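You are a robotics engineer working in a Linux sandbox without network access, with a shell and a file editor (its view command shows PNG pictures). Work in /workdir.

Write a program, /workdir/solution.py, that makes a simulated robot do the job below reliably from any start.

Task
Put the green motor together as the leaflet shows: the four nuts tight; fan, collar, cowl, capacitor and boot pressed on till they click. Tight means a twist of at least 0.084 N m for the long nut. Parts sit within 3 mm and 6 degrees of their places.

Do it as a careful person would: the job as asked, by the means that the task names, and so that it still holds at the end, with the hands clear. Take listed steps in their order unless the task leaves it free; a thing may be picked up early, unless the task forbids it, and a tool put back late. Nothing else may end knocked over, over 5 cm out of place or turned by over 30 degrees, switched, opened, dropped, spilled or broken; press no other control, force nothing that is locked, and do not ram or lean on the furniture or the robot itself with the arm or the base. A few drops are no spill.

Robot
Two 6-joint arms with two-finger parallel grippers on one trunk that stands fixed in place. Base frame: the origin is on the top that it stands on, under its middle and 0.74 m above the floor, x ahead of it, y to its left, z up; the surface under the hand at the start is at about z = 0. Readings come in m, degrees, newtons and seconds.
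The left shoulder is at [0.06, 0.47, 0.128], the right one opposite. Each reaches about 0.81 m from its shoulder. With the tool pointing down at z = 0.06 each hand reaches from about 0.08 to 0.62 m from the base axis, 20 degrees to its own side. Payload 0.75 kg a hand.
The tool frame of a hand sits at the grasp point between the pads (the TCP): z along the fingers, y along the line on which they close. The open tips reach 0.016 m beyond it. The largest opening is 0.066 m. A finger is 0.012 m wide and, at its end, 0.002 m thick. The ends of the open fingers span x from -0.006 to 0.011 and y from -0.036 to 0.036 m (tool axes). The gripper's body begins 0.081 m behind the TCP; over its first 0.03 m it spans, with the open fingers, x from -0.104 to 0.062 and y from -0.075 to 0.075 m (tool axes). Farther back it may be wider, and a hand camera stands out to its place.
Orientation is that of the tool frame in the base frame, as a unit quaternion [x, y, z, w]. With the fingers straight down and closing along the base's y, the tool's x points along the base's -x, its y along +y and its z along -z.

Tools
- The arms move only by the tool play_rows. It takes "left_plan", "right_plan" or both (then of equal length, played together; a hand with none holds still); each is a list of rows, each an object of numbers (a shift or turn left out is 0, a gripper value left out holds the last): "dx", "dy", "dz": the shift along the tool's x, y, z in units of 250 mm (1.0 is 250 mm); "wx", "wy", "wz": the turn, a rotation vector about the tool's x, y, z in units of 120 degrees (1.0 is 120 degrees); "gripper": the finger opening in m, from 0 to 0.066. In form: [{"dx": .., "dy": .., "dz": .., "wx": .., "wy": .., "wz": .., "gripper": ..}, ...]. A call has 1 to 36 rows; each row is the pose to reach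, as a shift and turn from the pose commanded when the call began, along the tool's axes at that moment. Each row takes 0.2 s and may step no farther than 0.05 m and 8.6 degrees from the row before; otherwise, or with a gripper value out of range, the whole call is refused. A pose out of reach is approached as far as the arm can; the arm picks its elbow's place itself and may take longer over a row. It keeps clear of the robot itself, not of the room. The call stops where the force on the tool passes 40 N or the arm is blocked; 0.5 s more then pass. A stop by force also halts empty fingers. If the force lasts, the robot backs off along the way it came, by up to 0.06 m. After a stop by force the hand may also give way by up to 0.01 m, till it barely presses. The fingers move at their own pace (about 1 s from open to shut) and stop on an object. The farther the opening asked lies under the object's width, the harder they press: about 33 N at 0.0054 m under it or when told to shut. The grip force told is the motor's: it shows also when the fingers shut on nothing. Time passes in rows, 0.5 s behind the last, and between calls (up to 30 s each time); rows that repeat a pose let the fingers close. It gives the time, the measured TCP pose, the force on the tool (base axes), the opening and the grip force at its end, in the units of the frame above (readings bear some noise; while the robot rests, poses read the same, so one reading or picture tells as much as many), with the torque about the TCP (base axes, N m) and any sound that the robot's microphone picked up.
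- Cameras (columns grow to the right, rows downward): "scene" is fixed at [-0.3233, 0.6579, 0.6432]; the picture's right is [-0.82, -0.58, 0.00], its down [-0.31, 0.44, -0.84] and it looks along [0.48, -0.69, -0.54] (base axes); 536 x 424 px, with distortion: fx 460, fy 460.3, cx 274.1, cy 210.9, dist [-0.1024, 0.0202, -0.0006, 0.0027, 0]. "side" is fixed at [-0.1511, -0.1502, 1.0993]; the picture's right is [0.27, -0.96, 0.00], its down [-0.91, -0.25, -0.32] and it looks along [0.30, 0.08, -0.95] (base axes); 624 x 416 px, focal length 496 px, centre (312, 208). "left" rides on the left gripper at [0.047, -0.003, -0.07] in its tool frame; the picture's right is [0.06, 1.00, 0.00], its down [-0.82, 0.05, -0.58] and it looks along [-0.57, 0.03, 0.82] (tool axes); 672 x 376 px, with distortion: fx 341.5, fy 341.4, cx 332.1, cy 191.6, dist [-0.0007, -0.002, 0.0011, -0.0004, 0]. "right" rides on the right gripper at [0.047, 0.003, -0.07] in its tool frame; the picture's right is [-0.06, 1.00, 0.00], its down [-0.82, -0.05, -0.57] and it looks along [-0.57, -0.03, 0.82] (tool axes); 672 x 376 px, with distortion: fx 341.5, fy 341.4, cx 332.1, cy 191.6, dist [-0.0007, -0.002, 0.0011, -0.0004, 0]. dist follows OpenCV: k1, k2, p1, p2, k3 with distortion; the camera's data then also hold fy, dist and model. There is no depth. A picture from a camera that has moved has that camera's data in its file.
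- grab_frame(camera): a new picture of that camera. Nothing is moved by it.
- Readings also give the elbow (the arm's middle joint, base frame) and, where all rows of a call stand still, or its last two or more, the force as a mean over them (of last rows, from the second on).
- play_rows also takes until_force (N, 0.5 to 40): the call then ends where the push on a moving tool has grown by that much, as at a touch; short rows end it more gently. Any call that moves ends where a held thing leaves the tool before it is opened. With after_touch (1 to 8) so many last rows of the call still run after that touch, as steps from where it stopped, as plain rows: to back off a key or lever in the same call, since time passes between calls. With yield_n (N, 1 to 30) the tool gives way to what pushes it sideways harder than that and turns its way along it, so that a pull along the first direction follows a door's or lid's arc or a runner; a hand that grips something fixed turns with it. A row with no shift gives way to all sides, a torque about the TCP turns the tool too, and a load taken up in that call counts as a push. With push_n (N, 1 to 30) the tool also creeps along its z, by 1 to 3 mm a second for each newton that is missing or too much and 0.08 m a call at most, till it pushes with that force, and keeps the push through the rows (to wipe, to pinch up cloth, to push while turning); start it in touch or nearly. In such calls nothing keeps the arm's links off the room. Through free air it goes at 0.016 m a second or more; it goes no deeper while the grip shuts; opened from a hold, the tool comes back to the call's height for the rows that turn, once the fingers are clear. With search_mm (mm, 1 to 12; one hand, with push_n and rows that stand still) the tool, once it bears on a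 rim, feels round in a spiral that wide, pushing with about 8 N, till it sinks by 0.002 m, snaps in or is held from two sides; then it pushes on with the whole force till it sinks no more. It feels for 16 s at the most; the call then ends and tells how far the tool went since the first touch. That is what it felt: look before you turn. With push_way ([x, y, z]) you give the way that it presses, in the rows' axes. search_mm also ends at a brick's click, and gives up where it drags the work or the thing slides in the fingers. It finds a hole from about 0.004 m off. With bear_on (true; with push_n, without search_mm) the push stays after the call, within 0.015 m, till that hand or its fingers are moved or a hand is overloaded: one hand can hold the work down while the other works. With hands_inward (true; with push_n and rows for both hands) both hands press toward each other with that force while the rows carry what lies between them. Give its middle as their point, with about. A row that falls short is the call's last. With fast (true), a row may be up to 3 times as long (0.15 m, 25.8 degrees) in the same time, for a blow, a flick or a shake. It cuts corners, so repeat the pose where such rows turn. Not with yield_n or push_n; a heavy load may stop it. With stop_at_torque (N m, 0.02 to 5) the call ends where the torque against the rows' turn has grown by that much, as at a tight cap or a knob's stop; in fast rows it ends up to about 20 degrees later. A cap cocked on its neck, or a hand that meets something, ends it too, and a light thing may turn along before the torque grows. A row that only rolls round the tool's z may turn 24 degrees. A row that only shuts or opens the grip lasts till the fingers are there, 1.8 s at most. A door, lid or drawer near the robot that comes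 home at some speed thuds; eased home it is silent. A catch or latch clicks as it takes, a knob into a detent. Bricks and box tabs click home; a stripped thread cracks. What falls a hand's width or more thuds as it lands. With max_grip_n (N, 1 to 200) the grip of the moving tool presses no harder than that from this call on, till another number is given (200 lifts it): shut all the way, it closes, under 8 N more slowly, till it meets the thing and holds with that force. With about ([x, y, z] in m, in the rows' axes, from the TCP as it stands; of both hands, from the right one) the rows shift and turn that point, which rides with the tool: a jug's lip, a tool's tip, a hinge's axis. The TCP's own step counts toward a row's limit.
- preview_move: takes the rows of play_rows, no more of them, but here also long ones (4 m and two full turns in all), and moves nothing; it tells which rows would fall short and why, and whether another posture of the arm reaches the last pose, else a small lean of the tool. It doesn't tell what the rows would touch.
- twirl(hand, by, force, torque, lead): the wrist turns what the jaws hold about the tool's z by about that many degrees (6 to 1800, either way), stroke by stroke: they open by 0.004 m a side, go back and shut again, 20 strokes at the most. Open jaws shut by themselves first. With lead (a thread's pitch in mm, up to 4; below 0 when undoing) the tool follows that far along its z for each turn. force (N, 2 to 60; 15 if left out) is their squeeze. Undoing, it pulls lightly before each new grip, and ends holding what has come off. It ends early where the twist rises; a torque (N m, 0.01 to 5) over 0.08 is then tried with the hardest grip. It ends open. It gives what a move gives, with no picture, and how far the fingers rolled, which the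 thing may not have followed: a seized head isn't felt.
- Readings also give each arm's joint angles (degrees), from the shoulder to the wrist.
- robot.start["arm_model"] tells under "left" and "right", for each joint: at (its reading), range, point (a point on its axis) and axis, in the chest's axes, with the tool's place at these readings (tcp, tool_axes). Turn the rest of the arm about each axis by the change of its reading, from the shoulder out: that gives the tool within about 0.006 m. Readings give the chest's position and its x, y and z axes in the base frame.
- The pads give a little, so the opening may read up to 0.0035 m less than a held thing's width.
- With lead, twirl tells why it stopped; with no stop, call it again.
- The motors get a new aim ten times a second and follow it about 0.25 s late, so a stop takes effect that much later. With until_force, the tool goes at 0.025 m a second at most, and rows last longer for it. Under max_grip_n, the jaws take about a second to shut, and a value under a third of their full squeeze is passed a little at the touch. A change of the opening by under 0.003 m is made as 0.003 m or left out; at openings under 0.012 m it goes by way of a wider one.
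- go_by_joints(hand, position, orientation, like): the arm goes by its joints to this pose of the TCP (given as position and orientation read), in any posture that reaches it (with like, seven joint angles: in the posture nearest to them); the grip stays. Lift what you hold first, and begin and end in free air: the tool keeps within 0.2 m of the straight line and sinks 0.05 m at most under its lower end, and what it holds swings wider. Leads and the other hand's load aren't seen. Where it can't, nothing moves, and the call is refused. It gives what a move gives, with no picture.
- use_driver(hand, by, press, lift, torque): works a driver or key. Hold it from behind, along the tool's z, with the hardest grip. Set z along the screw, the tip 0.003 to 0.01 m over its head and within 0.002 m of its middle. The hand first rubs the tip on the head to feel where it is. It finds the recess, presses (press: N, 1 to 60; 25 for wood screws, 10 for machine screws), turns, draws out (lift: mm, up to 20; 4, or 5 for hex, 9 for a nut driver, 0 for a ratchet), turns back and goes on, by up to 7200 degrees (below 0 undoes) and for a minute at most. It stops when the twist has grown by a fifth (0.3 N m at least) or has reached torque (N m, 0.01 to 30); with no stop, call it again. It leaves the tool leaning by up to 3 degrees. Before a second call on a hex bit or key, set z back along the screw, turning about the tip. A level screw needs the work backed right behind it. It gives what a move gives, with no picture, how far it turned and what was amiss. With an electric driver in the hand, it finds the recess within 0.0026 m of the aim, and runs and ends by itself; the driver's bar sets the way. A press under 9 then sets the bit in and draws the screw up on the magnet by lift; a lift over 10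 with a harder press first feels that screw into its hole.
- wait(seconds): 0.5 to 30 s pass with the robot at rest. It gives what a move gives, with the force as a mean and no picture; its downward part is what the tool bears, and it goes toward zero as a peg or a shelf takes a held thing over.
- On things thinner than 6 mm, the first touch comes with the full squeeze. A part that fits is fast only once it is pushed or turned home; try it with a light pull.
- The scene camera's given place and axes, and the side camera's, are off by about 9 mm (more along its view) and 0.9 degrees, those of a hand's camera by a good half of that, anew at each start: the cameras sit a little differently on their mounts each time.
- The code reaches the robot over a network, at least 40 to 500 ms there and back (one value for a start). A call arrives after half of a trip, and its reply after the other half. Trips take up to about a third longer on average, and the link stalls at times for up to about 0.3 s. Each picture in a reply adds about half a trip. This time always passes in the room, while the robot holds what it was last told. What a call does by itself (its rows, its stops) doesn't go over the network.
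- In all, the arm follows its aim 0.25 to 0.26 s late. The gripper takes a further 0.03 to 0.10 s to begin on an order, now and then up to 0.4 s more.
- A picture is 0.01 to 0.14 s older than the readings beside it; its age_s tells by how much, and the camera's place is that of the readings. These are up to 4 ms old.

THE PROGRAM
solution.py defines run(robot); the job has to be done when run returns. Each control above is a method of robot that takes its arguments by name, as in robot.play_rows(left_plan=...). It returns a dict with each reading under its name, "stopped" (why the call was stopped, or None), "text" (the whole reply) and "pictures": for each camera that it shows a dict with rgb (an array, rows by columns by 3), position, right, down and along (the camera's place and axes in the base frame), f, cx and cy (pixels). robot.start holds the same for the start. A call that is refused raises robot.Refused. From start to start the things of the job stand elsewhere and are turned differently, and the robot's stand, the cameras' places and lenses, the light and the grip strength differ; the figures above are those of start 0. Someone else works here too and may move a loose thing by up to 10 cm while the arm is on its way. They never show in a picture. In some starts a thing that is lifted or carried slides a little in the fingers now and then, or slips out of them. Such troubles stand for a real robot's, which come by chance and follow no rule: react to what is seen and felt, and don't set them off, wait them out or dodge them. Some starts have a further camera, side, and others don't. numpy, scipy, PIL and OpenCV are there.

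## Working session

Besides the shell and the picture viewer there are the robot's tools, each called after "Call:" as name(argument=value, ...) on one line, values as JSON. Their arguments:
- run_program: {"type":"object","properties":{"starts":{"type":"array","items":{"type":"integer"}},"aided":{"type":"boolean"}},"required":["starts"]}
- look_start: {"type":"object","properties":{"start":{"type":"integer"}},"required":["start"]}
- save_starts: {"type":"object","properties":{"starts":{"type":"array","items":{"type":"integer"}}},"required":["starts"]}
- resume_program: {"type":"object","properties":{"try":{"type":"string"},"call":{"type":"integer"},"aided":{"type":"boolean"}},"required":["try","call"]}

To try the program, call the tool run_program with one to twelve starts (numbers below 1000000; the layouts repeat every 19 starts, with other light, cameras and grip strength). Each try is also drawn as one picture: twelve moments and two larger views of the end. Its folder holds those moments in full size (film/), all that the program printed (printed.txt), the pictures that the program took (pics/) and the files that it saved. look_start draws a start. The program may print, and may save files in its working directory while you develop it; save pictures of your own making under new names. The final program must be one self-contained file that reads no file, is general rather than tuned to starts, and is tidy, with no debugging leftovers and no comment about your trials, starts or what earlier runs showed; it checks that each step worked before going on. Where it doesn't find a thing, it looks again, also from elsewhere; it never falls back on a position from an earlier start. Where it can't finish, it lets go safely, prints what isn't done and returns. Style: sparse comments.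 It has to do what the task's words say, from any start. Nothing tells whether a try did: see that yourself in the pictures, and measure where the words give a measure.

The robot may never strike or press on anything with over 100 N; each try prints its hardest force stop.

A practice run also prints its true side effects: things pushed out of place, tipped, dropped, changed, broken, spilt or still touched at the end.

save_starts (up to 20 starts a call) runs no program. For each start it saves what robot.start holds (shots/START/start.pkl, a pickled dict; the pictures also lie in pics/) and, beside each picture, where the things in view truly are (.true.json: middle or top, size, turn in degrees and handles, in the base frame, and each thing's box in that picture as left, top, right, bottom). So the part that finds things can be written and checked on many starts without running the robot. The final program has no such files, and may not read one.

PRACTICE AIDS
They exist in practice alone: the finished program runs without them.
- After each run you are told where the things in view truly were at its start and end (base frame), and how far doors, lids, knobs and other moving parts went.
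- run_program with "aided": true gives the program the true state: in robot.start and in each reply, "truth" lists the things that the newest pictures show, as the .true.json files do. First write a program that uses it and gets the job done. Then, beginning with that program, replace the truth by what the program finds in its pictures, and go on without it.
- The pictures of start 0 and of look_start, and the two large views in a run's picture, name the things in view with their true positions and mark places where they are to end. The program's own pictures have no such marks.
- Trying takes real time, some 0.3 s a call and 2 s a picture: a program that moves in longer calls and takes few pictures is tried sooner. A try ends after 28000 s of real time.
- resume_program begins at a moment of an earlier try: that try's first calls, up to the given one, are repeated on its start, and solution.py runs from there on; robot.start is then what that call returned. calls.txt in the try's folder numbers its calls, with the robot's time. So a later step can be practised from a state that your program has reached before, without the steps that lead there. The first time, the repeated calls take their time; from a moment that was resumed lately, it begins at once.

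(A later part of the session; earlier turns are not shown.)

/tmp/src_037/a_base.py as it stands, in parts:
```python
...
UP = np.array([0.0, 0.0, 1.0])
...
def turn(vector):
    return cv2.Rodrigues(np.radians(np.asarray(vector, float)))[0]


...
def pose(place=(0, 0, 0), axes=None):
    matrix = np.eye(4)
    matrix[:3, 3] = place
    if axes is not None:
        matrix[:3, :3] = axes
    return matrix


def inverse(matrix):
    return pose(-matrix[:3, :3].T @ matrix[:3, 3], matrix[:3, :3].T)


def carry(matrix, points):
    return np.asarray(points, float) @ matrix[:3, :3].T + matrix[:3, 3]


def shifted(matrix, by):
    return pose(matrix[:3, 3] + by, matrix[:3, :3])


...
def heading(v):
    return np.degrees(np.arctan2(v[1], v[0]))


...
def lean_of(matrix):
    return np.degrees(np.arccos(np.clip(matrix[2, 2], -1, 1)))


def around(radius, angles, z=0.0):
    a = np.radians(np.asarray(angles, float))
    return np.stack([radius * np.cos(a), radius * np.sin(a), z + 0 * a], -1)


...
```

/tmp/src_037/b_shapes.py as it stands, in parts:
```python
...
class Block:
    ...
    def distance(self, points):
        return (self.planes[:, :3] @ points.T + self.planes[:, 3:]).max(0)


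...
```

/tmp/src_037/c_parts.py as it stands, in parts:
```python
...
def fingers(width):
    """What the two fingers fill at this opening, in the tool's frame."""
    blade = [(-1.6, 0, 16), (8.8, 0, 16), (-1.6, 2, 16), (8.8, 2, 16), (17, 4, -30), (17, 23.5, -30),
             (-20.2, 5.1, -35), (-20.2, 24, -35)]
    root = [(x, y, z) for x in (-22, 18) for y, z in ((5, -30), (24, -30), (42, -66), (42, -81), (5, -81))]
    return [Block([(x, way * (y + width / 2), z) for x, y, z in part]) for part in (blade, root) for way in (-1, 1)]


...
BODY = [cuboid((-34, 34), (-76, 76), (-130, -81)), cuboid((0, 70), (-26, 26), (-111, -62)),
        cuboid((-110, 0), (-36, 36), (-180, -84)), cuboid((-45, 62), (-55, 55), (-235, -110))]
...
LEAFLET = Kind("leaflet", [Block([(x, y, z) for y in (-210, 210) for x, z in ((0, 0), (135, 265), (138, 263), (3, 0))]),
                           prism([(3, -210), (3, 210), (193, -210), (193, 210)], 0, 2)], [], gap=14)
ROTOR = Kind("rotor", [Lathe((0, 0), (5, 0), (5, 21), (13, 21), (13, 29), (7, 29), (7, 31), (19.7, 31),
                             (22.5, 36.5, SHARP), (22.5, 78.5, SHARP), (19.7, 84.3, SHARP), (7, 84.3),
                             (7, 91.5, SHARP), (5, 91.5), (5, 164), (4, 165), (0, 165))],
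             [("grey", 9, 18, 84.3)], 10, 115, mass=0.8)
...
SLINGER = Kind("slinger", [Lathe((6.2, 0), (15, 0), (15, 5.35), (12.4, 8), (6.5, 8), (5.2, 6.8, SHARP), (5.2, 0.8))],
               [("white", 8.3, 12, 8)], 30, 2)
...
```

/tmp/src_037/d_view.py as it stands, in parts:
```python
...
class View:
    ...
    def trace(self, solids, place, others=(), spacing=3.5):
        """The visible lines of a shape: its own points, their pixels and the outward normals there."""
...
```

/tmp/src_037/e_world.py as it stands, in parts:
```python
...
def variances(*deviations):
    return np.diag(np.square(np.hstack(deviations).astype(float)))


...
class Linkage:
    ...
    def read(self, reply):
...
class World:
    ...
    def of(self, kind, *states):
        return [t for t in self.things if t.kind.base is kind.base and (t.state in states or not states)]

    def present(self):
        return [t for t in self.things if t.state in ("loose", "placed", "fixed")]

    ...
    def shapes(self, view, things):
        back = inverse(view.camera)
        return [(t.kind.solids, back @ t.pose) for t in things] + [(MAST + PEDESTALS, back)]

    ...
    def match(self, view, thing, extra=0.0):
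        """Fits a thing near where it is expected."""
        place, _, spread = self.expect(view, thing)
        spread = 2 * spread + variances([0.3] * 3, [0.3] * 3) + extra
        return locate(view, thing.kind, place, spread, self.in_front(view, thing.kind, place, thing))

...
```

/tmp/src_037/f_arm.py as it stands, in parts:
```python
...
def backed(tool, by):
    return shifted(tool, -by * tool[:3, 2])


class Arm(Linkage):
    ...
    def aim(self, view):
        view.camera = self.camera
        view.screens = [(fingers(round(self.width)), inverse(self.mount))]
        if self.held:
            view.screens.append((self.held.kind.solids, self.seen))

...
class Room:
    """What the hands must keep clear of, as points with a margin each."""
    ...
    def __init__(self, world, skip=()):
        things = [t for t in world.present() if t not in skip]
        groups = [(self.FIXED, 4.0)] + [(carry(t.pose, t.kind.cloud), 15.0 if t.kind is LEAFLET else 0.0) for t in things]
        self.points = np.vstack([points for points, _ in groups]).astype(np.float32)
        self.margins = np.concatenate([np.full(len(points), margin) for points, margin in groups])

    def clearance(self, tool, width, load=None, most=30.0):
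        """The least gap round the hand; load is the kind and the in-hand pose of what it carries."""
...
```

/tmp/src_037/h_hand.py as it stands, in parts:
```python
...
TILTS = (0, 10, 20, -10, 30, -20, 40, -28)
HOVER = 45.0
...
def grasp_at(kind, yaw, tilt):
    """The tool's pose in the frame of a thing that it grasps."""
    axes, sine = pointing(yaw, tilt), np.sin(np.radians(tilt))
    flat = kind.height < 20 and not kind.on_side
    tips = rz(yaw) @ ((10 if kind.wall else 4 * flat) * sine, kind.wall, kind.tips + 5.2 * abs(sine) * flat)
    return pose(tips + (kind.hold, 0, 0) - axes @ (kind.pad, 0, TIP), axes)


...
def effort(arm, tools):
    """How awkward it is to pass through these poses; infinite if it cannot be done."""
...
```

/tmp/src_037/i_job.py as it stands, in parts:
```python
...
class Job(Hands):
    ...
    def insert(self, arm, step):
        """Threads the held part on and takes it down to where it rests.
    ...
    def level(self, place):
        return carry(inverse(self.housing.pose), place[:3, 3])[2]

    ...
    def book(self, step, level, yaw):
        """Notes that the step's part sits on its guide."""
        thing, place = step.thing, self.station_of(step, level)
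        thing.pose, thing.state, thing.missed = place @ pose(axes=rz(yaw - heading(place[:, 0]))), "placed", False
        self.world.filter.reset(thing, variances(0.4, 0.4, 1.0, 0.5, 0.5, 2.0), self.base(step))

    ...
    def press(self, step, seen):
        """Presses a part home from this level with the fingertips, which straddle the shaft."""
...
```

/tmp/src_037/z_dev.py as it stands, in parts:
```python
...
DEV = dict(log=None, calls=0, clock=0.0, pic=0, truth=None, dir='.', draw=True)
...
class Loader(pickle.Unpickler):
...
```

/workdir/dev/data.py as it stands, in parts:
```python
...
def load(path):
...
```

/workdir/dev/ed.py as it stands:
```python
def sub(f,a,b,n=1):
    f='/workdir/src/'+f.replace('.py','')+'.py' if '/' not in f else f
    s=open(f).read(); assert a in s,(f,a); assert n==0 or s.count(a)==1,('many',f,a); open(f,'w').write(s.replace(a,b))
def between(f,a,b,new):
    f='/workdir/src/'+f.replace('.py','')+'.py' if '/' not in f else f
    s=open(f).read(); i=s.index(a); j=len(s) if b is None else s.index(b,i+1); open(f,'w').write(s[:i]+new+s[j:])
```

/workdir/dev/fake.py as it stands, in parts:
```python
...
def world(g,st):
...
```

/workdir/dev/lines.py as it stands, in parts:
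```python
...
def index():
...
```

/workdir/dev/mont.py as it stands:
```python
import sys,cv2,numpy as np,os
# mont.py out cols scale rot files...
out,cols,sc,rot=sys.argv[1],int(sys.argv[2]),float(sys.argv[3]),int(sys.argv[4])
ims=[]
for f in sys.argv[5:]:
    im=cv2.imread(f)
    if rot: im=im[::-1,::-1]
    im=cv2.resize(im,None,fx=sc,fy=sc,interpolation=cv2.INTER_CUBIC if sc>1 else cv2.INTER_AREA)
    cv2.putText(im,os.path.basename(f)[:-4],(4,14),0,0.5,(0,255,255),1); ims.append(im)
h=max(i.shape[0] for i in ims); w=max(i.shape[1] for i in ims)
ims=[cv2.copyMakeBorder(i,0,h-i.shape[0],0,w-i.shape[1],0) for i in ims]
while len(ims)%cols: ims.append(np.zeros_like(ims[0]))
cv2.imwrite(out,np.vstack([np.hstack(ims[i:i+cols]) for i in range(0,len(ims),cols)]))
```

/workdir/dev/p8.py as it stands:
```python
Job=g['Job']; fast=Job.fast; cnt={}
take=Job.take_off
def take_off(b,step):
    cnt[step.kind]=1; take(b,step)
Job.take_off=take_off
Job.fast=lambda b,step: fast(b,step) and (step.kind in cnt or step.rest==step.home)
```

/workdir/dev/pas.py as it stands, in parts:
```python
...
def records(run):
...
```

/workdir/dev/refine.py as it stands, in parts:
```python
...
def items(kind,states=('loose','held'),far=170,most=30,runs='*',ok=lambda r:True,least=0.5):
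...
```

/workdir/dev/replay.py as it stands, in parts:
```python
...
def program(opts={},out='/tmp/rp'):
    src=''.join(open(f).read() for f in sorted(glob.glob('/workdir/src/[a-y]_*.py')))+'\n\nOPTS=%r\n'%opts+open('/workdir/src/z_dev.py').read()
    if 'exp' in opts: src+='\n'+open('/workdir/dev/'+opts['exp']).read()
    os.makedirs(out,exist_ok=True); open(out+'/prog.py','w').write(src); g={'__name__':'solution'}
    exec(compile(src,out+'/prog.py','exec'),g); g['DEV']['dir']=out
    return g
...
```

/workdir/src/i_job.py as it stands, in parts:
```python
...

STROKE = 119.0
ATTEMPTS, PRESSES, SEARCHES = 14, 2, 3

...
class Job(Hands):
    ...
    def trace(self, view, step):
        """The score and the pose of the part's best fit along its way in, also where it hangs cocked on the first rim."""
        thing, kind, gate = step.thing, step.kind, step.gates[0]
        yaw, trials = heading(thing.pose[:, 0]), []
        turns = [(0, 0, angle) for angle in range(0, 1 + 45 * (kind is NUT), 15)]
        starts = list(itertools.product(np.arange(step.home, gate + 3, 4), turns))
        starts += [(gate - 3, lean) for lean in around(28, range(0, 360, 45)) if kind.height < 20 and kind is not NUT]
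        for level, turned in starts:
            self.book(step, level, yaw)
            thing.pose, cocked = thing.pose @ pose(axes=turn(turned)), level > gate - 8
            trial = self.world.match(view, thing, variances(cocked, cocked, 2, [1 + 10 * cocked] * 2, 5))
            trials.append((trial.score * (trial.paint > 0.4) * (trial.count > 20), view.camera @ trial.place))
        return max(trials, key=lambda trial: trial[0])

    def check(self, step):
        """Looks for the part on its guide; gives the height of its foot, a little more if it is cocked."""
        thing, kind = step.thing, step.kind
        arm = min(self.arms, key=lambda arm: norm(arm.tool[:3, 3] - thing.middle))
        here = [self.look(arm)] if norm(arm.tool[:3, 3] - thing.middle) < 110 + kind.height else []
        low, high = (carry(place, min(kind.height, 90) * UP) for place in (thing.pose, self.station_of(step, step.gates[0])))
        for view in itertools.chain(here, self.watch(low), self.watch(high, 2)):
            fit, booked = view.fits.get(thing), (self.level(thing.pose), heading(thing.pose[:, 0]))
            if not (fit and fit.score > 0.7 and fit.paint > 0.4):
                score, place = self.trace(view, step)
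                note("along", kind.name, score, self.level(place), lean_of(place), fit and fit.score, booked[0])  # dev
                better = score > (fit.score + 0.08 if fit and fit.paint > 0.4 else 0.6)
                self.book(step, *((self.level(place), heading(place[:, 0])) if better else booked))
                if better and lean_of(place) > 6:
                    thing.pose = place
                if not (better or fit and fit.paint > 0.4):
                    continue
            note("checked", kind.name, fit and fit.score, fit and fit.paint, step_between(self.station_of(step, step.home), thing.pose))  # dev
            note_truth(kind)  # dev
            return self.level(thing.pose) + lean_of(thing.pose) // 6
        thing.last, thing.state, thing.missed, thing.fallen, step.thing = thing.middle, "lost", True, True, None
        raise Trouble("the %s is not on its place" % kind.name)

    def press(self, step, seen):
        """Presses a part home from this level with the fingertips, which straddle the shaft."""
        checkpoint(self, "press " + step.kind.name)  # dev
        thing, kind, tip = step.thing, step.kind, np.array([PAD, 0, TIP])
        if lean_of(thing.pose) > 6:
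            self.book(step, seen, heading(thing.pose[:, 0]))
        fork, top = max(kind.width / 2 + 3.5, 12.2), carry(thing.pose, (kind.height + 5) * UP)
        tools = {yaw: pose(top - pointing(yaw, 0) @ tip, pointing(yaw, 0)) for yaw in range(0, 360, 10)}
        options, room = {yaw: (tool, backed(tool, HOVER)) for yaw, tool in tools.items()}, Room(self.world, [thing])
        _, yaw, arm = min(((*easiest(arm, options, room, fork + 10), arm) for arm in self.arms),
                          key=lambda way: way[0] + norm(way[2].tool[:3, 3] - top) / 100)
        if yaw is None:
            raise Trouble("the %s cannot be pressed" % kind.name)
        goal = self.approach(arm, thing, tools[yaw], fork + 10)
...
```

```bash
cd /workdir; for s in 106 108; do echo "== $s"; grep -E "TROUBLE|DROPPED|found (bearing|dust|collar|boot)|dismissed|stand up|COCKED|along|relay|drag|END|Error|===== (press|take)" runs/037_start$s/log.txt | cut -c1-150 | head -70; done
```

```text
== 106
[26 53s] found bearing Kind [-67.41 142.94   0.  ] 0.05 0.0 0.75 0.52
[26 53s] found dust seal Kind [-80.71 -72.11   0.  ] -0.38 0.0 0.8 0.9
[26 53s] found boot Kind [ 209.8  -209.94    0.  ] -0.01 0.0 0.96 1.0
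[28 86s] found bearing Kind [-66.38 140.93   0.  ] 0.09 0.0 0.88 1.0
[30 96s] found collar Kind [ -83.32 -258.45    0.  ] -0.11 0.0 0.71 0.88
[203 207s] TROUBLE the slinger has slipped out of the fingers 
[271 320s] TROUBLE the bearing has slipped out of the fingers 
[408 495s] COCKED dust seal [ 1.59 -0.18  0.  ]
[409 495s] along dust seal 0.78 175.2 24.82 None 129.83
[409 495s] ===== press dust seal cpu 159 real 1442
[512 651s] ===== press fan cpu 183 real 1927
[540 684s] stand up collar Inverted right 1.55 34.98 [122.6   20.37 113.54   1.26  80.86   2.1 ]
[668 744s] stand up collar Lying right 9.84 38.01 [  78.12  -15.68  163.78   72.61   34.77 -125.6 ]
[722 821s] ===== press collar cpu 211 real 2483
[749 858s] along collar 0.88 166.85 12.35 0.7 168.54
[749 858s] ===== press collar cpu 215 real 2600
[771 891s] ===== take off collar cpu 218 real 2747
[781 912s] TROUBLE the collar does not go home 
[792 933s] stand up collar Inverted left 5.08 35.01 [ 59.46  25.83 104.06  42.53  25.07 114.6 ]
[973 1007s] relay 2.06 left 0.0 [ 30. 195.]
[991 1044s] stand up collar Lying left 2.29 44.01 [122.84  15.96 126.27 -38.19  70.53 146.91]
[1038 1117s] ===== press collar cpu 259 real 3431
[1055 1141s] along collar 0.79 163.17 7.56 0.66 168.02
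[1087 1187s] ===== press capacitor cpu 272 real 3617
[1139 1258s] COCKED boot [2.13 0.55 0.  ]
[1140 1258s] along boot 0.92 103.26 13.86 None 100.92
[1140 1258s] ===== press boot cpu 285 real 3826
[1166 1311s] END cpu 289 real 3977
== 108
[26 55s] found bearing Kind [-20.84 145.41   0.  ] 0.06 0.0 0.85 0.63
[26 55s] found boot Kind [   8.78 -254.07    0.  ] 0.02 0.0 0.95 1.0
[26 55s] found dust seal Kind [ 105.65 -260.58    0.  ] -0.09 0.0 0.77 0.93
[28 88s] found collar Kind [ -44.54 -290.62    0.  ] -0.03 0.0 0.86 0.89
[32 104s] dismissed nut [133.17  91.24   7.1 ]
[192 387s] DROPPED dust seal [171.38 -18.03 124.12]
[192 387s] TROUBLE dropped by the test 
[199 426s] found dust seal Lying [208.36 -10.71   1.27] 4.59 23.26 0.75 1.0
[201 448s] dismissed dust seal [212.13 -12.32   8.94]
[201 448s] found dust seal Lying [307.89 -17.71   1.13] 9.35 7.83 0.74 0.67
[204 476s] dismissed dust seal [306.54 -18.52  11.7 ]
[206 483s] found dust seal Lying [207.49  32.74  -3.27] 1.62 13.16 0.79 1.0
[211 518s] dismissed dust seal [208.89  30.58   3.47]
[213 525s] found dust seal Kind [172.18 -16.71 116.86] -0.01 22.16 0.81 1.0
[251 610s] TROUBLE the dust seal has slipped out of the fingers 
[255 614s] found dust seal Kind [171.17 -14.45 116.33] -0.0 21.01 0.82 0.92
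[281 685s] TROUBLE the dust seal has slipped out of the fingers 
[285 690s] found dust seal Kind [171.68 -18.22 117.41] 4.47 22.37 0.73 1.0
[326 779s] TROUBLE the dust seal has slipped out of the fingers 
[330 784s] found dust seal Kind [171.17 -22.8  119.09] 4.32 20.78 0.77 0.79
[337 824s] TROUBLE the dust seal was not where it had been 
[345 844s] TROUBLE the dust seal was not where it had been 
[370 890s] TROUBLE the dust seal has slipped out of the fingers 
[374 894s] found dust seal Kind [170.87 -19.8  118.55] 4.25 20.9 0.8 0.96
[382 940s] TROUBLE the dust seal was not where it had been 
[427 1038s] TROUBLE the dust seal has slipped out of the fingers 
[434 1052s] along dust seal 0.0 127.28 0.24 None 129.84
[436 1062s] along dust seal 0.64 179.95 36.89 None 130.18
[436 1062s] ===== press dust seal cpu 392 real 2874
[454 1099s] along dust seal 0.24 180.5 59.53 None 129.85
[456 1114s] along dust seal 0.0 127.29 0.41 None 130.17
[458 1123s] along dust seal 0.59 173.05 41.27 None 130.5
[460 1132s] along dust seal 0.0 126.86 0.18 None 130.83
[462 1139s] along dust seal 0.61 175.88 53.66 None 131.16
[462 1139s] ===== press dust seal cpu 419 real 3056
[487 1179s] along dust seal 0.32 179.81 53.76 None 129.83
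[489 1195s] along dust seal 0.22 127.55 0.71 None 130.16
[491 1204s] along dust seal 0.11 143.66 0.24 None 130.5
[493 1213s] dismissed nut [81.28 -1.95 13.29]
[493 1213s] along dust seal 0.0 127.73 0.58 None 130.84
[495 1222s] along dust seal 0.38 179.31 63.63 None 131.18
[497 1233s] along dust seal 0.07 160.09 0.14 None 131.52
[497 1233s] TROUBLE the dust seal is not on its place 
[500 1249s] found dust seal Kind [171.94 -19.9  117.16] -4.35 22.03 0.78 1.0
[509 1296s] TROUBLE the dust seal was not where it had been 
[548 1388s] along dust seal 0.79 174.76 13.87 None 129.86
[548 1388s] ===== press dust seal cpu 526 real 3676
[645 1542s] ===== press fan cpu 544 real 4128
[671 1579s] stand up collar Inverted right 1.52 35.0 [119.68  13.59 124.65  -0.58  76.51  -0.23]
[674 1587s] TROUBLE the collar was not where it had been 
[677 1602s] found collar Kind [   0.27 -328.87    0.  ] 0.05 0.0 0.78 1.0
[729 1660s] ===== press collar cpu 569 real 4406
[775 1730s] ===== press capacitor cpu 577 real 4541
[823 1800s] COCKED boot [ 0.93 -1.18  0.  ]
[824 1800s] along boot 0.91 102.18 10.08 0.68 101.67
[824 1800s] ===== press boot cpu 592 real 4722
[845 1840s] END cpu 595 real 4815
```

```bash
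cd /workdir; ls runs/037_start104/*.pkl runs/037_start108/state*; python dev/mont.py v/a.png 3 0.4 0 runs/037_start104/o/{096,098}.jpg runs/037_start108/o/{213,436,458,462}.jpg; sed -n '/^\[94 /,/^\[100 /p' runs/037_start104/log.txt | cut -c1-170 | head -30; grep -h "truth" runs/037_start108/log.txt | sed -n '/^\[4[0-9][0-9] /p' | cut -c1-150
```

```text
runs/037_start104/rec000.pkl
runs/037_start104/rec001.pkl
runs/037_start104/state_boot_150.pkl
runs/037_start104/state_capacitor_100.pkl
runs/037_start104/state_gatecapacitor_123.pkl
runs/037_start104/state_gaterotor_58.pkl
runs/037_start104/state_pressboot_179.pkl
runs/037_start104/state_presscapacitor_131.pkl
runs/037_start104/state_rotor_38.pkl
runs/037_start104/state_slinger_100.pkl
runs/037_start104/state_slinger_66.pkl
runs/037_start104/state_slinger_86.pkl
runs/037_start104/state_slinger_92.pkl
runs/037_start108/state_bearing_84.pkl
runs/037_start108/state_boot_794.pkl
runs/037_start108/state_capacitor_747.pkl
runs/037_start108/state_collar_662.pkl
runs/037_start108/state_collar_675.pkl
runs/037_start108/state_dustseal_161.pkl
runs/037_start108/state_dustseal_197.pkl
runs/037_start108/state_dustseal_256.pkl
runs/037_start108/state_dustseal_286.pkl
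runs/037_start108/state_dustseal_331.pkl
runs/037_start108/state_dustseal_341.pkl
runs/037_start108/state_dustseal_349.pkl
runs/037_start108/state_dustseal_375.pkl
runs/037_start108/state_dustseal_386.pkl
runs/037_start108/state_dustseal_432.pkl
runs/037_start108/state_dustseal_498.pkl
runs/037_start108/state_dustseal_513.pkl
runs/037_start108/state_endshield_117.pkl
runs/037_start108/state_fan_617.pkl
runs/037_start108/state_gatebearing_109.pkl
runs/037_start108/state_gatecapacitor_767.pkl
runs/037_start108/state_gatecollar_722.pkl
runs/037_start108/state_gatedustseal_542.pkl
runs/037_start108/state_gateendshield_147.pkl
runs/037_start108/state_gateendshield_153.pkl
runs/037_start108/state_gatefan_637.pkl
runs/037_start108/state_gaterotor_48.pkl
runs/037_start108/state_gateslinger_76.pkl
runs/037_start108/state_gatespacer_609.pkl
runs/037_start108/state_pressboot_824.pkl
runs/037_start108/state_presscapacitor_775.pkl
runs/037_start108/state_presscollar_729.pkl
runs/037_start108/state_pressdustseal_436.pkl
runs/037_start108/state_pressdustseal_462.pkl
runs/037_start108/state_pressdustseal_548.pkl
runs/037_start108/state_pressfan_645.pkl
runs/037_start108/state_rotor_30.pkl
runs/037_start108/state_slinger_56.pkl
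runs/037_start108/state_spacer_574.pkl
[94 306s] wide slinger 0.01 0.13 0.13 False [ 4.88 -5.39 -1.21 -0.12 -0.34 -0.04]
[94 306s] found slinger Inverted [264.59 -52.49   0.  ] 0.04 0.0 0.84 1.0
[94 306s] view 94 left ousing 0.73/0.9/0.9 | rotor 0.70/0.6/1.0 | block 0.96/0.4/0.0 s17 | acitor 0.92/1.0/1.0 s18 | cup 0.76/0.4/0.0 | linger 0.01/1.0/0.0 | earing 0.85/
[94 306s] route 128.16 (0, 0) (0, 0) 18 [30.0, np.float64(12.652705195774075)]
[96 340s] either way slinger Inverted [65. 73.] [0.65 0.86] -0.22
[96 340s] view 96 left acitor 0.91/1.0/1.0 | linger 0.86/1.0/1.0
[96 340s] route 97.88 (0, 0) (0, 0) 18 [np.float64(13.664651401847841), 30.0]
[97 345s] route 128.16 (0, 0) (0, 0) 18 [30.0, np.float64(18.936405181884766)]
[99 349s] either way slinger Kind [68. 61.] [0.9  0.69] 0.46
[99 349s] view 99 right ousing 0.73/0.2/0.0 | block 0.93/0.6/1.0 | cup 0.69/0.3/0.0 | linger 0.90/1.0/1.0
[99 349s] TROUBLE the slinger is out of reach 
[99 349s] route 127.79 (0, 0) (0, 0) 18 [np.float64(18.52349853515625), 30.0]
[100 373s] ===== slinger cpu 197 real 1025
[436 1062s]   truth black dust seal [170, -20, 122] z [0.113, 0.13] yaw -164.0 tilt 21 
[462 1139s]   truth black dust seal [170, -20, 122] z [0.113, 0.13] yaw -164.0 tilt 21 [ WARN:0@0.046] global loadsave.cpp:275 findDecoder imread_('runs/037_start104/o/098.jpg'): can't open/read file: check file path/integrity
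Traceback (most recent call last):
  File "/workdir/dev/mont.py", line 8, in <module>
    im=cv2.resize(im,None,fx=sc,fy=sc,interpolation=cv2.INTER_CUBIC if sc>1 else cv2.INTER_AREA)
cv2.error: OpenCV(4.12.0) /io/opencv/modules/imgproc/src/resize.cpp:4208: error: (-215:Assertion failed) !ssize.empty() in function 'resize'
```

View /workdir/v/a.png

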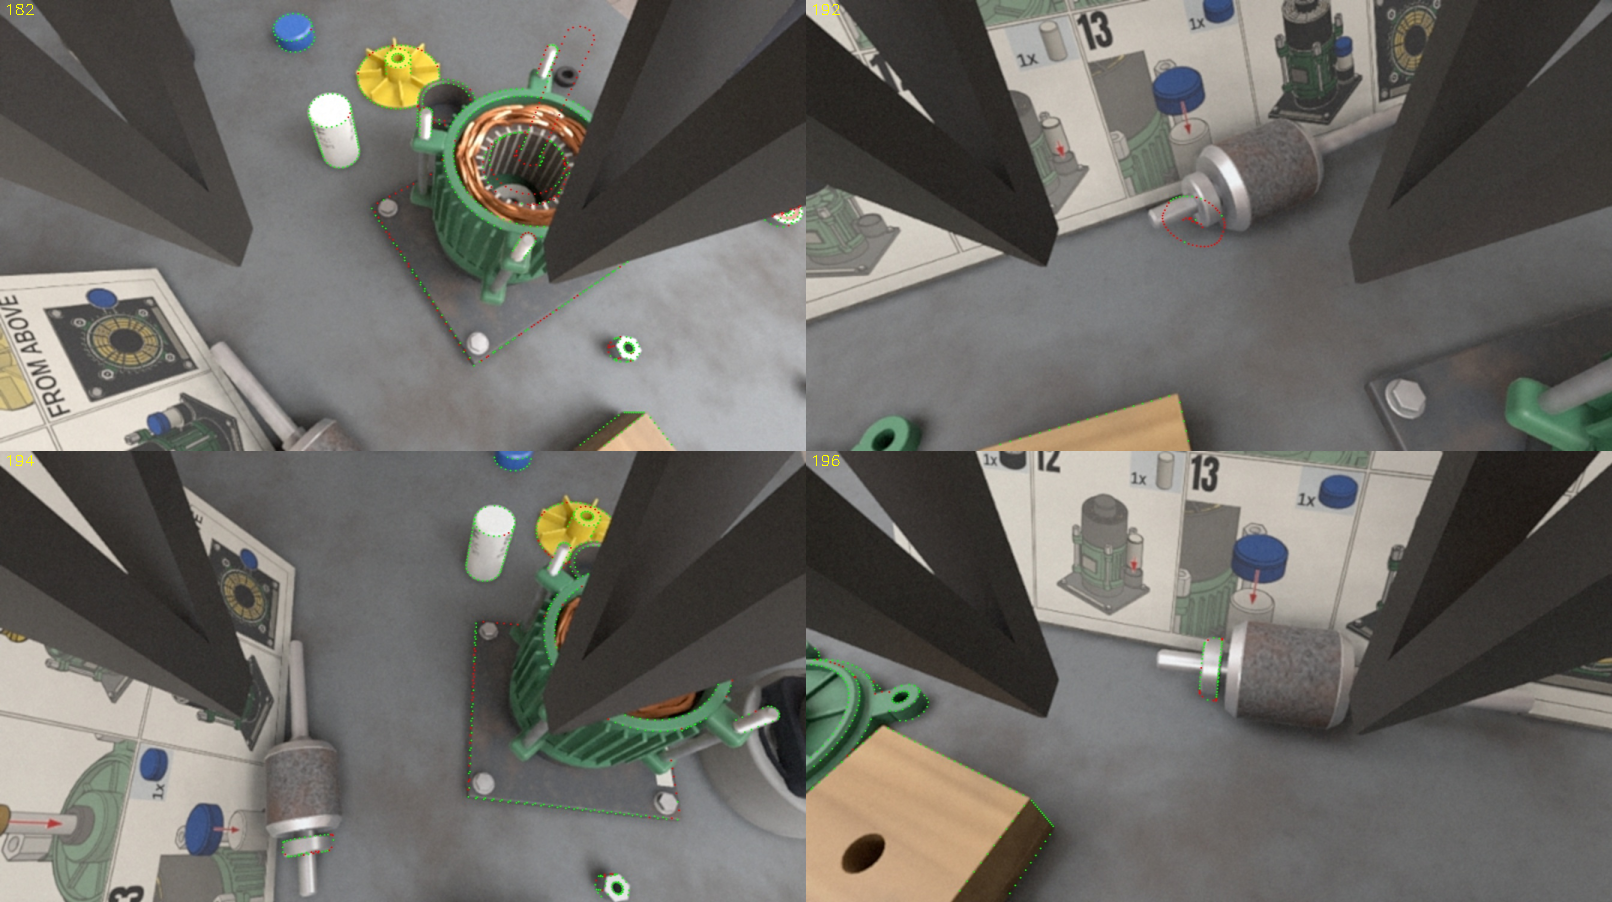

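```bash
cd /workdir; python dev/mont.py v/a.png 3 0.4 0 runs/037_start104/o/{096,099}.jpg runs/037_start108/o/{213,436,462,500}.jpg; sed -n '/^\[213 /,/^\[256 /p' runs/037_start108/log.txt | grep -v "settle\|route\|leeway" | cut -c1-190 | head -50
```

```text
[213 525s] found dust seal Kind [172.18 -16.71 116.86] -0.01 22.16 0.81 1.0
[213 525s] view 213 left ousing 0.66/0.4/0.0 | shield 0.71/0.6/0.9 | fan 0.84/0.6/0.9 | acitor 0.89/0.9/1.0 | cup 0.79/0.4/0.0 | boot 0.96/0.8/1.0
[215 550s] view 215 left ousing 0.71/0.4/0.0 | shield 0.72/0.7/0.9 | cowl 0.80/0.7/1.0 | fan 0.54/0.4/1.0 X0 | acitor 0.89/1.0/1.0 | cup 0.67/0.3/0.0 | t seal 0.64/1.0/1.0 | boot 0.96/1.0/1.
[217 555s] view 217 left ousing 0.61/0.3/0.0 | shield 0.75/0.8/1.0 | block 0.90/0.3/1.0 | fan 0.84/0.9/1.0 s8 | acitor 0.90/0.5/1.0 | t seal 0.72/0.9/1.0 | boot 0.96/0.6/1.0
[217 555s] plan dust seal right 7.71 [172.33 -16.31 117.92] tilt 10.93 [ 81.47  20.7   79.63 -11.19  78.28 -96.41]
[220 568s] view 220 right ousing 0.86/0.2/0.0 | shield 0.71/0.7/1.0 | block 0.96/0.8/1.0 | acitor 0.90/0.7/1.0 | cup 0.77/0.5/0.0 | t seal 0.71/1.0/0.9
[222 570s] view 222 right ousing 0.81/0.3/0.0 | shield 0.67/0.6/1.0 | block 0.95/0.7/1.0 | acitor 0.94/0.7/1.0 | cup 0.71/0.5/0.0 | t seal 0.74/1.0/1.0
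[224 573s] view 224 right ousing 0.74/0.3/0.0 | shield 0.68/0.6/1.0 | block 0.95/0.7/0.9 | acitor 0.92/1.0/1.0 | cup 0.83/0.3/0.0 | t seal 0.76/1.0/1.0
[225 576s] reply play_rows {'stopped': 'stopped in row 1 (right hand): the held thing left the tool; the commanded pose is now the measured one'}
[225 576s] stopped right stopped in row 1 (right hand): the held thing left the tool; the commanded pose is now the measured one []
[225 576s] probe 16.7 0.8
[228 580s] reply play_rows {'stopped': 'stopped in row 1 (right hand): the held thing left the tool; the commanded pose is now the measured one'}
[228 580s] stopped right stopped in row 1 (right hand): the held thing left the tool; the commanded pose is now the measured one []
[228 580s] probe 17.7 0.0
[231 584s] probe 17.0 0.1
[234 587s] pinch 19.15 19.0 0.0
[236 590s] pinch 19.4 19.0 0.0
[238 592s] pinch 19.64 20.1 0.0
[240 594s] pinch 19.12 19.0 0.1
[242 596s] pinch 19.36 19.0 0.0
[244 598s] pinch 19.61 20.1 0.0
[246 601s] pinch 19.08 19.0 0.1
[248 603s] pinch 19.33 19.0 0.1
[248 603s] closed dust seal 19.0 0.1 [-0.04  4.9  27.65]
[250 605s] feel dust seal 0.5 0.15 0.23 [ 0.68 -0.8  -0.8  -0.36 -0.63  0.26]
[250 605s] feel dust seal 1.2 0.23 0.44 [  5.67  -0.89  -8.65   0.78 -12.55   5.18]
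[250 605s] feel dust seal 3.5 0.24 0.4 [  6.11  -0.89 -11.11   0.99 -22.31   6.46]
[250 605s] feel dust seal 2 0.28 0.44 [  6.97  -1.81  -8.38  -0.58 -17.47   4.07]
[250 605s] feel dust seal 1 0.18 0.29 [ 1.65 -1.05 -1.74 -0.67  3.27 -0.23]
[250 605s] feel dust seal 2 0.2 0.45 [  7.06  -1.61  -8.38  -1.11 -19.43   4.9 ]
[250 605s] feel dust seal 2 0.19 0.21 [ 1.09 -1.   -1.08  1.65 10.72  5.22]
[250 605s] feel dust seal 2 0.26 0.61 [ 25.6   -0.35  -1.99  -1.75 -57.49   7.18]
[250 605s] feel dust seal 2 0.2 0.14 [ 2.23  0.07  6.98  0.53 24.26 -0.22]
[250 605s] feel dust seal 2 0.6 0.62 [ 30.14   1.04   4.87   1.31 -71.04  -1.42]
[250 605s] feel dust seal 2 0.13 0.19 [-0.86  0.56 13.09 -0.09 65.45 -2.09]
[250 605s] view 250 right ousing 0.74/0.3/0.0 | shield 0.74/0.5/0.8 | block 0.96/1.0/1.0 | acitor 0.90/1.0/1.0 | cup 0.79/0.6/0.0 | nut 0.86/1.0/1.0
[251 610s] TROUBLE the dust seal has slipped out of the fingers 
[255 614s] found dust seal Kind [171.17 -14.45 116.33] -0.0 21.01 0.82 0.92
[255 614s] view 255 right ousing 0.74/0.4/0.0 | shield 0.76/0.7/0.8 | block 0.96/1.0/1.0 | acitor 0.91/1.0/1.0 | cup 0.83/0.6/0.0 | nut 0.83/1.0/1.0
[256 641s] ===== dust seal cpu 256 real 1771
```

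View /workdir/v/a.png

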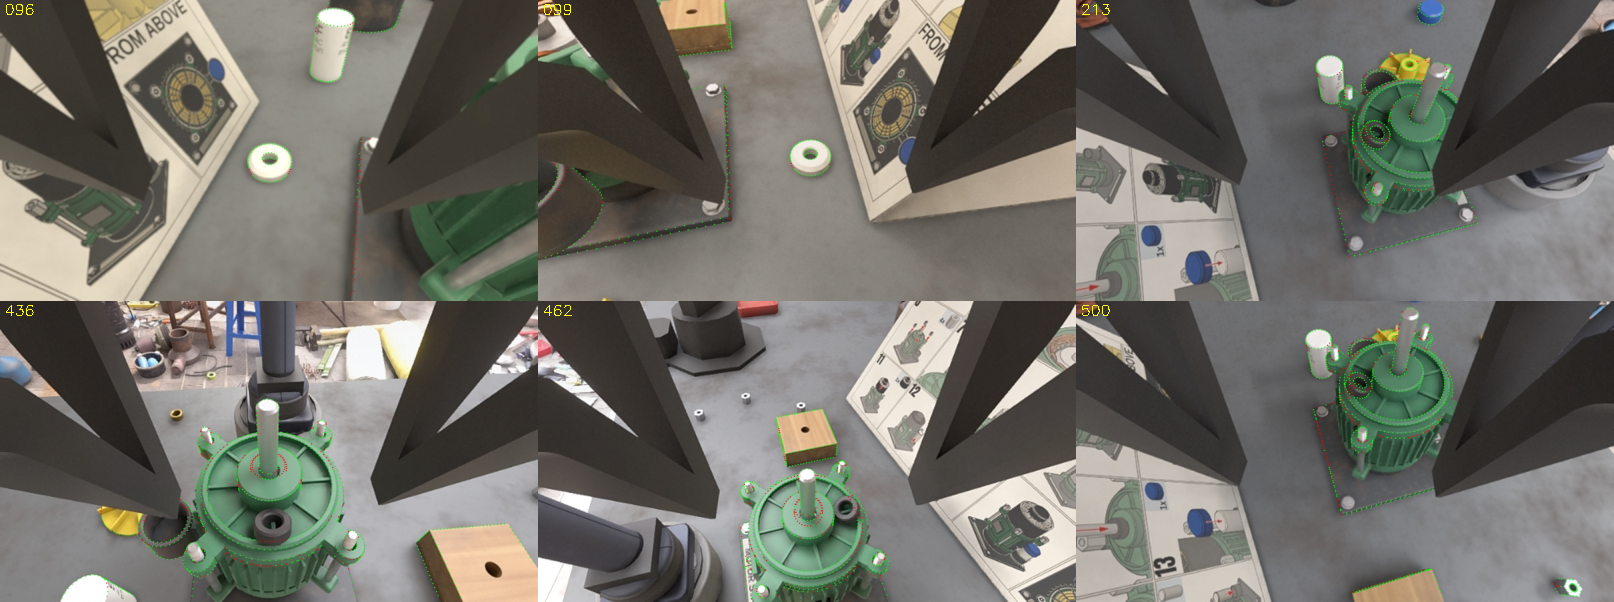

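```bash
cd /workdir; export OMP_NUM_THREADS=1 OPENBLAS_NUM_THREADS=1; cat > /tmp/q.py <<'E'
import sys; sys.path.insert(0,'/workdir/dev')
from replay import program
import numpy as np, itertools
g=program({},'/tmp/q'); globals().update({k:v for k,v in g.items() if k[0]!='_'}); DEV['robot']=None
b=Loader(open('/workdir/runs/037_start104/state_slinger_100.pkl','rb')).load()
t=b.world.of(SLINGER)[0]; print(t.pose[:3,3],[ (x.kind.name,x.pose[:3,3].round()) for x in b.world.present()])
rooms={'all':Room(b.world,[t]),'noleaf':Room(b.world,[t]+b.world.of(LEAFLET)),'nohouse':Room(b.world,[t,b.housing,b.cup]+b.world.of(ROTOR))}
out=[]
for tilt,yaw in itertools.product(TILTS,range(0,360,10)):
    tool=t.pose@grasp_at(SLINGER,yaw,tilt); tools=(tool,backed(tool,HOVER),shifted(tool,35*UP))
    out.append([min(r.clearance(x,37) for x in tools) for r in rooms.values()]+[tilt,yaw]+[effort(a,tools) for a in b.arms])
out=np.array(out); out=out[np.argsort(-out[:,0])]; print(out[:14].round(1)); print(out[np.isfinite(out[:,5:]).any(1)][:12].round(1))
E
timeout 300 python /tmp/q.py
```

```text
Traceback (most recent call last):
  File "/tmp/q.py", line 5, in <module>
    b=Loader(open('/workdir/runs/037_start104/state_slinger_100.pkl','rb')).load()
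AttributeError: Can't get attribute 'Refused' on <module '__main__' from '/tmp/q.py'>
```

```bash
cd /workdir; export OMP_NUM_THREADS=1 OPENBLAS_NUM_THREADS=1; sed -i '2a class Refused(Exception): pass' /tmp/q.py; timeout 300 python /tmp/q.py
```

```text
[265.24 -52.85  -0.06] [('block', array([180., 154.,   0.])), ('rotor', array([137., -22.,  15.])), ('end shield', array([160., 261.,  -0.])), ('cowl', array([ 208., -315.,   -0.])), ('fan', array([ 129., -157.,   -0.])), ('boot', array([  -5., -260.,    0.])), ('capacitor', array([ 239., -174.,   -0.])), ('bearing', array([134., 102.,   0.])), ('slinger', array([265., -53.,  -0.])), ('dust seal', array([-28., -75.,   0.])), ('collar', array([  48., -207.,    0.])), ('spacer', array([  41., -123.,   -0.])), ('nut', array([72., 98., -0.])), ('nut', array([ -6., 130.,   0.])), ('nut', array([-29., 165.,  -0.])), ('nut', array([ 69., 309.,  -0.])), ('housing', array([138., -21.,   0.])), ('cup', array([137., -95.,   2.])), ('leaflet', array([312.,  98.,   0.]))]
[[ -4.5  -4.5  -4.  -10.  120.    inf   0.7]
 [ -5.3  -5.3  -2.  -10.  210.    1.7   1.5]
 [ -5.7  -2.3  -5.7  30.   70.    inf   0.9]
 [ -6.   -6.   -4.9 -10.  230.    inf   1.6]
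 [ -6.3  -6.3  -5.2 -10.  220.    2.1   1.5]
 [ -6.6  -2.3  -6.6  20.   70.    inf   0.2]
 [ -6.6  -2.3  -6.6 -20.  250.    inf   inf]
 [ -6.6  -6.6  -5.7 -20.  100.    1.6   0.6]
 [ -6.6  -6.6  -5.7  20.  280.    0.3   1.6]
 [ -6.9  -6.1  -6.9 -10.  110.    inf   0.6]
 [ -7.9  -7.9  -3.7  30.  280.    0.5   2.2]
 [ -8.1  -8.1  -7.6 -10.  240.    inf   inf]
 [ -8.8  -4.9  -8.8   0.  130.    1.6   0.6]
 [ -8.9  -5.6  -8.9 -10.  100.    1.6   0.5]]
[[ -4.5  -4.5  -4.  -10.  120.    inf   0.7]
 [ -5.3  -5.3  -2.  -10.  210.    1.7   1.5]
 [ -5.7  -2.3  -5.7  30.   70.    inf   0.9]
 [ -6.   -6.   -4.9 -10.  230.    inf   1.6]
 [ -6.3  -6.3  -5.2 -10.  220.    2.1   1.5]
 [ -6.6  -2.3  -6.6  20.   70.    inf   0.2]
 [ -6.6  -6.6  -5.7 -20.  100.    1.6   0.6]
 [ -6.6  -6.6  -5.7  20.  280.    0.3   1.6]
 [ -6.9  -6.1  -6.9 -10.  110.    inf   0.6]
 [ -7.9  -7.9  -3.7  30.  280.    0.5   2.2]
 [ -8.8  -4.9  -8.8   0.  130.    1.6   0.6]
 [ -8.9  -5.6  -8.9 -10.  100.    1.6   0.5]]
```

```bash
cd /workdir; export OMP_NUM_THREADS=1 OPENBLAS_NUM_THREADS=1; python - <<'E'
s=open('/tmp/q.py').read()
i=s.index("rooms={")
s=s[:i]+'''
room=Room(b.world,[t]); rng=np.random.default_rng(0)
for name,rolls in (('noroll',(0,)),('roll',(-12,-6,6,12))):
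  out=[]
  for tilt,yaw,roll in itertools.product(range(-40,57,4),range(0,360,5),rolls):
    tool=t.pose@pose(axes=turn(around(roll,yaw)))@grasp_at(SLINGER,yaw,tilt); c=room.clearance(tool,37,most=10)
    if c<-2: continue
    tools=(tool,backed(tool,HOVER),shifted(tool,35*UP)); cs=[room.clearance(x,37) for x in tools]
    out.append([min(cs),*cs,tilt,yaw,roll]+[effort(a,tools) for a in b.arms])
  out=np.array(out); out=out[np.argsort(-out[:,0])]; print(name); print(out[np.isfinite(out[:,-2:]).any(1)][:8].round(1))
'''
open('/tmp/q2.py','w').write(s)
E
timeout 300 python /tmp/q2.py | tail -20
```

```text
[265.24 -52.85  -0.06] [('block', array([180., 154.,   0.])), ('rotor', array([137., -22.,  15.])), ('end shield', array([160., 261.,  -0.])), ('cowl', array([ 208., -315.,   -0.])), ('fan', array([ 129., -157.,   -0.])), ('boot', array([  -5., -260.,    0.])), ('capacitor', array([ 239., -174.,   -0.])), ('bearing', array([134., 102.,   0.])), ('slinger', array([265., -53.,  -0.])), ('dust seal', array([-28., -75.,   0.])), ('collar', array([  48., -207.,    0.])), ('spacer', array([  41., -123.,   -0.])), ('nut', array([72., 98., -0.])), ('nut', array([ -6., 130.,   0.])), ('nut', array([-29., 165.,  -0.])), ('nut', array([ 69., 309.,  -0.])), ('housing', array([138., -21.,   0.])), ('cup', array([137., -95.,   2.])), ('leaflet', array([312.,  98.,   0.]))]Traceback (most recent call last):
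  File "/tmp/q2.py", line 17, in <module>
    out=np.array(out); out=out[np.argsort(-out[:,0])]; print(name); print(out[np.isfinite(out[:,-2:]).any(1)][:8].round(1))
                                           ~~~^^^^^
IndexError: too many indices for array: array is 1-dimensional, but 2 were indexed
```

```bash
cd /workdir; export OMP_NUM_THREADS=1 OPENBLAS_NUM_THREADS=1; sed -i 's/15.0 if t.kind is LEAFLET else 0.0/7.0 if t.kind is LEAFLET else 0.0/' src/f_arm.py; sed -i 's/if c<-2: continue/if c<-5: continue/' /tmp/q2.py; timeout 300 python /tmp/q2.py | tail -19
```

```text
[265.24 -52.85  -0.06] [('block', array([180., 154.,   0.])), ('rotor', array([137., -22.,  15.])), ('end shield', array([160., 261.,  -0.])), ('cowl', array([ 208., -315.,   -0.])), ('fan', array([ 129., -157.,   -0.])), ('boot', array([  -5., -260.,    0.])), ('capacitor', array([ 239., -174.,   -0.])), ('bearing', array([134., 102.,   0.])), ('slinger', array([265., -53.,  -0.])), ('dust seal', array([-28., -75.,   0.])), ('collar', array([  48., -207.,    0.])), ('spacer', array([  41., -123.,   -0.])), ('nut', array([72., 98., -0.])), ('nut', array([ -6., 130.,   0.])), ('nut', array([-29., 165.,  -0.])), ('nut', array([ 69., 309.,  -0.])), ('housing', array([138., -21.,   0.])), ('cup', array([137., -95.,   2.])), ('leaflet', array([312.,  98.,   0.]))]
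noroll
[[ -0.5  -0.5  11.4   7.3  -4.  115.    0.    inf   0.5]
 [ -0.5  -0.5  14.    6.2   8.  295.    0.    0.1   1.4]
 [ -1.   -1.   14.1   6.9  -4.  215.    0.    1.4   1.4]
 [ -1.2  -1.2  15.1   5.1 -16.  255.    0.    inf   1.6]
 [ -1.2  -1.2  13.    6.2  32.   75.    0.    inf   1.7]
 [ -1.2  -1.2  16.6   5.3  28.   75.    0.    inf   0.7]
 [ -1.2  -1.2  15.1   5.3  24.   75.    0.    inf   0.5]
 [ -1.2  -1.2  15.1   5.1  16.   75.    0.    inf   0.3]]
roll
[[  1.1   1.1  14.7   8.9  12.  115.  -12.    inf   0.6]
 [  0.9   0.9  12.7   7.2  -8.  305.   12.    inf   1.1]
 [  0.7   0.7  12.5   8.2  -8.  215.   -6.    inf   1.4]
 [  0.7   0.7  15.3   8.4 -12.  205.  -12.    inf   1.4]
 [  0.7   0.7   9.8   7.8  20.  105.  -12.    inf   0.8]
 [  0.7   0.7  11.7   7.6 -16.  285.   12.    inf   1.3]
 [  0.6   0.6  14.   12.7 -16.  215.  -12.    inf   1.5]
 [  0.5   0.5  14.    7.2  24.  100.  -12.    inf   0.9]]
```

```bash
cd /workdir; export OMP_NUM_THREADS=1 OPENBLAS_NUM_THREADS=1; python - <<'E'
s=open('/tmp/q.py').read()
i=s.index("print(t.pose")
s=s[:i]+'''room=Room(b.world,[t])
for tilt,yaw in ((0,270),(0,90),(8,295),(24,75),(-4,215),(0,180),(40,90)):
    tool=t.pose@grasp_at(SLINGER,yaw,tilt); loc=carry(inverse(tool),room.points); r=[]
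    for k,bl in enumerate(fingers(37)+BODY):
        d=bl.distance(loc)-room.margins; i=d.argmin(); r.append((round(float(d[i]),1),k,room.points[i].round().tolist()))
    print(tilt,yaw,sorted(r)[:3])
'''
open('/tmp/q3.py','w').write(s)
E
timeout 300 python /tmp/q3.py | tail -19
```

```text
0 270 [(-4.1, 4, [344.0, -82.0, 100.0]), (1.8, 3, [315.0, -79.0, 43.0]), (2.3, 1, [295.0, -66.0, 0.0])]
0 90 [(-4.1, 4, [344.0, -82.0, 100.0]), (1.9, 0, [295.0, -66.0, 0.0]), (3.0, 2, [317.0, -68.0, 43.0])]
8 295 [(-0.5, 4, [349.0, -37.0, 100.0]), (1.3, 3, [321.0, -57.0, 50.0]), (1.9, 6, [344.0, -117.0, 107.0])]
24 75 [(-1.2, 4, [334.0, -115.0, 86.0]), (3.7, 0, [295.0, -66.0, 0.0]), (4.4, 2, [306.0, -101.0, 29.0])]
-4 215 [(-1.0, 4, [188.0, -16.0, 99.0]), (0.6, 5, [338.0, -36.0, 79.0]), (1.8, 6, [183.0, -66.0, 97.0])]
0 180 [(-23.3, 6, [180.0, -61.0, 125.0]), (-4.2, 5, [335.0, -70.0, 79.0]), (13.5, 7, [344.0, -117.0, 107.0])]
40 90 [(-14.1, 4, [334.0, -115.0, 86.0]), (-10.1, 2, [323.0, -114.0, 64.0]), (-10.1, 5, [250.0, -164.0, 54.0])]
```

```bash
cd /workdir; export OMP_NUM_THREADS=1 OPENBLAS_NUM_THREADS=1; python - <<'E'
import sys; sys.path.insert(0,'dev')
from ed import *
sub('f_arm','7.0 if t.kind is LEAFLET','10.0 if t.kind is LEAFLET')
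sub('i_job','''            thing.pose, cocked = thing.pose @ pose(axes=turn(turned)), level > gate - 8
            trial = self.world.match(view, thing, variances(cocked, cocked, 2, [1 + 10 * cocked] * 2, 5))
            trials.append((trial.score * (trial.paint > 0.4) * (trial.count > 20), view.camera @ trial.place))
''','''            thing.pose, free = thing.pose @ pose(axes=turn(turned)), level > gate - 8
            trial = self.world.match(view, thing, variances(free, free, 2, [1 + 10 * free] * 2, 5))
            place = view.camera @ trial.place
            cocked = lean_of(place) > COCKED
            possible = trial.paint > 0.4 and trial.count > 20 and self.level(place) > (gate - 9 if cocked else step.home - 3)
            trials.append((possible * (trial.score - 0.1 * cocked), place))
''')
sub('i_job','if better and lean_of(place) > 6:','if better and lean_of(place) > COCKED:')
sub('i_job','if lean_of(thing.pose) > 6:','if lean_of(thing.pose) > COCKED:')
sub('i_job','return self.level(thing.pose) + lean_of(thing.pose) // 6','return self.level(thing.pose) + lean_of(thing.pose) // COCKED')
sub('i_job','STROKE = 119.0\n','STROKE, COCKED = 119.0, 6.0\n')
sub('i_job','''    def press(self, step, seen):''','''    def press(self, step, found):''')
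sub('i_job','self.book(step, seen, heading(thing.pose[:, 0]))','self.book(step, found, heading(thing.pose[:, 0]))')
sub('i_job','''Presses a part home from this level with''','''Presses a part home, from the level where it was found, with''')
E
cat > /tmp/q4.py <<'E'
import sys; sys.path.insert(0,'/workdir/dev')
from pas import *
from pas import Refused
import numpy as np
for run,state,n,name in (('037_start108','pressdustseal_436',436,'dust seal'),('037_start108','pressdustseal_548',548,'dust seal'),('037_start106','pressdustseal_409',409,'dust seal'),('037_start106','presscollar_749',749,'collar'),('037_start108','pressboot_824',824,'boot')):
    g=program({},'/tmp/q'); g['DEV']['robot']=None; g['DEV']['t0']=time.time()
    b=g['Loader'](open('/workdir/runs/%s/state_%s.pkl'%(run,state),'rb')).load()
    for k,nm,kw,d in records(run):
        if k==n: break
    arm=b.left if kw['camera']=='left' else b.right
    v=g['View'](d['pictures'][arm.side]); v.arm,v.q=arm,arm.q; arm.aim(v); v.clutter=b.world.shapes(v,b.world.present())
    step=next(s for s in b.steps if s.kind.name==name); sc,pl=b.trace(v,step); print(run,state,round(sc,2),round(b.level(pl),1),round(g['lean_of'](pl),1))
E
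(timeout 400 python /tmp/q4.py 2>&1 | tail) & (timeout 400 python dev/fake.py 6 patch=p8.py 2>&1 | tail -3); wait
```

```text
037_start108 pressdustseal_436 0.52 180.1 36.9
037_start108 pressdustseal_548 0.69 174.6 14.2
037_start106 pressdustseal_409 0.69 174.8 24.5
037_start106 presscollar_749 0.58 173.7 27.6
037_start108 pressboot_824 0.81 102.2 10.3
The motor is put together.
6 calls 770 sim 1108 cpu 80 roto:L10/0.9 slin:L30/11.1 bear:L20/6.3 end:L10/3.5 nut:L0/3.7 nut:L0/4.8 nut:L0/3.9 RELAY nut:R0/3.9 dust:R0/3.8 spac:R0/3.1 fan:R0/1.9 TROUBLE THE FAN DOES NOT GO HOME  fan:R0/1.9 coll:R0/3.0 TROUBLE THE COLLAR DOES NOT GO HOME  coll:R0/3.1 cowl:R0/0.8 TROUBLE THE COWL DOES NOT GO HOME  cowl:R10/0.5 capa:R20/2.2 TROUBLE THE CAPACITOR DOES NOT GO HOME  capa:R10/1.2 boot:R0/3.7 TROUBLE THE BOOT DOES NOT GO HOME  boot:R10/3.2
```

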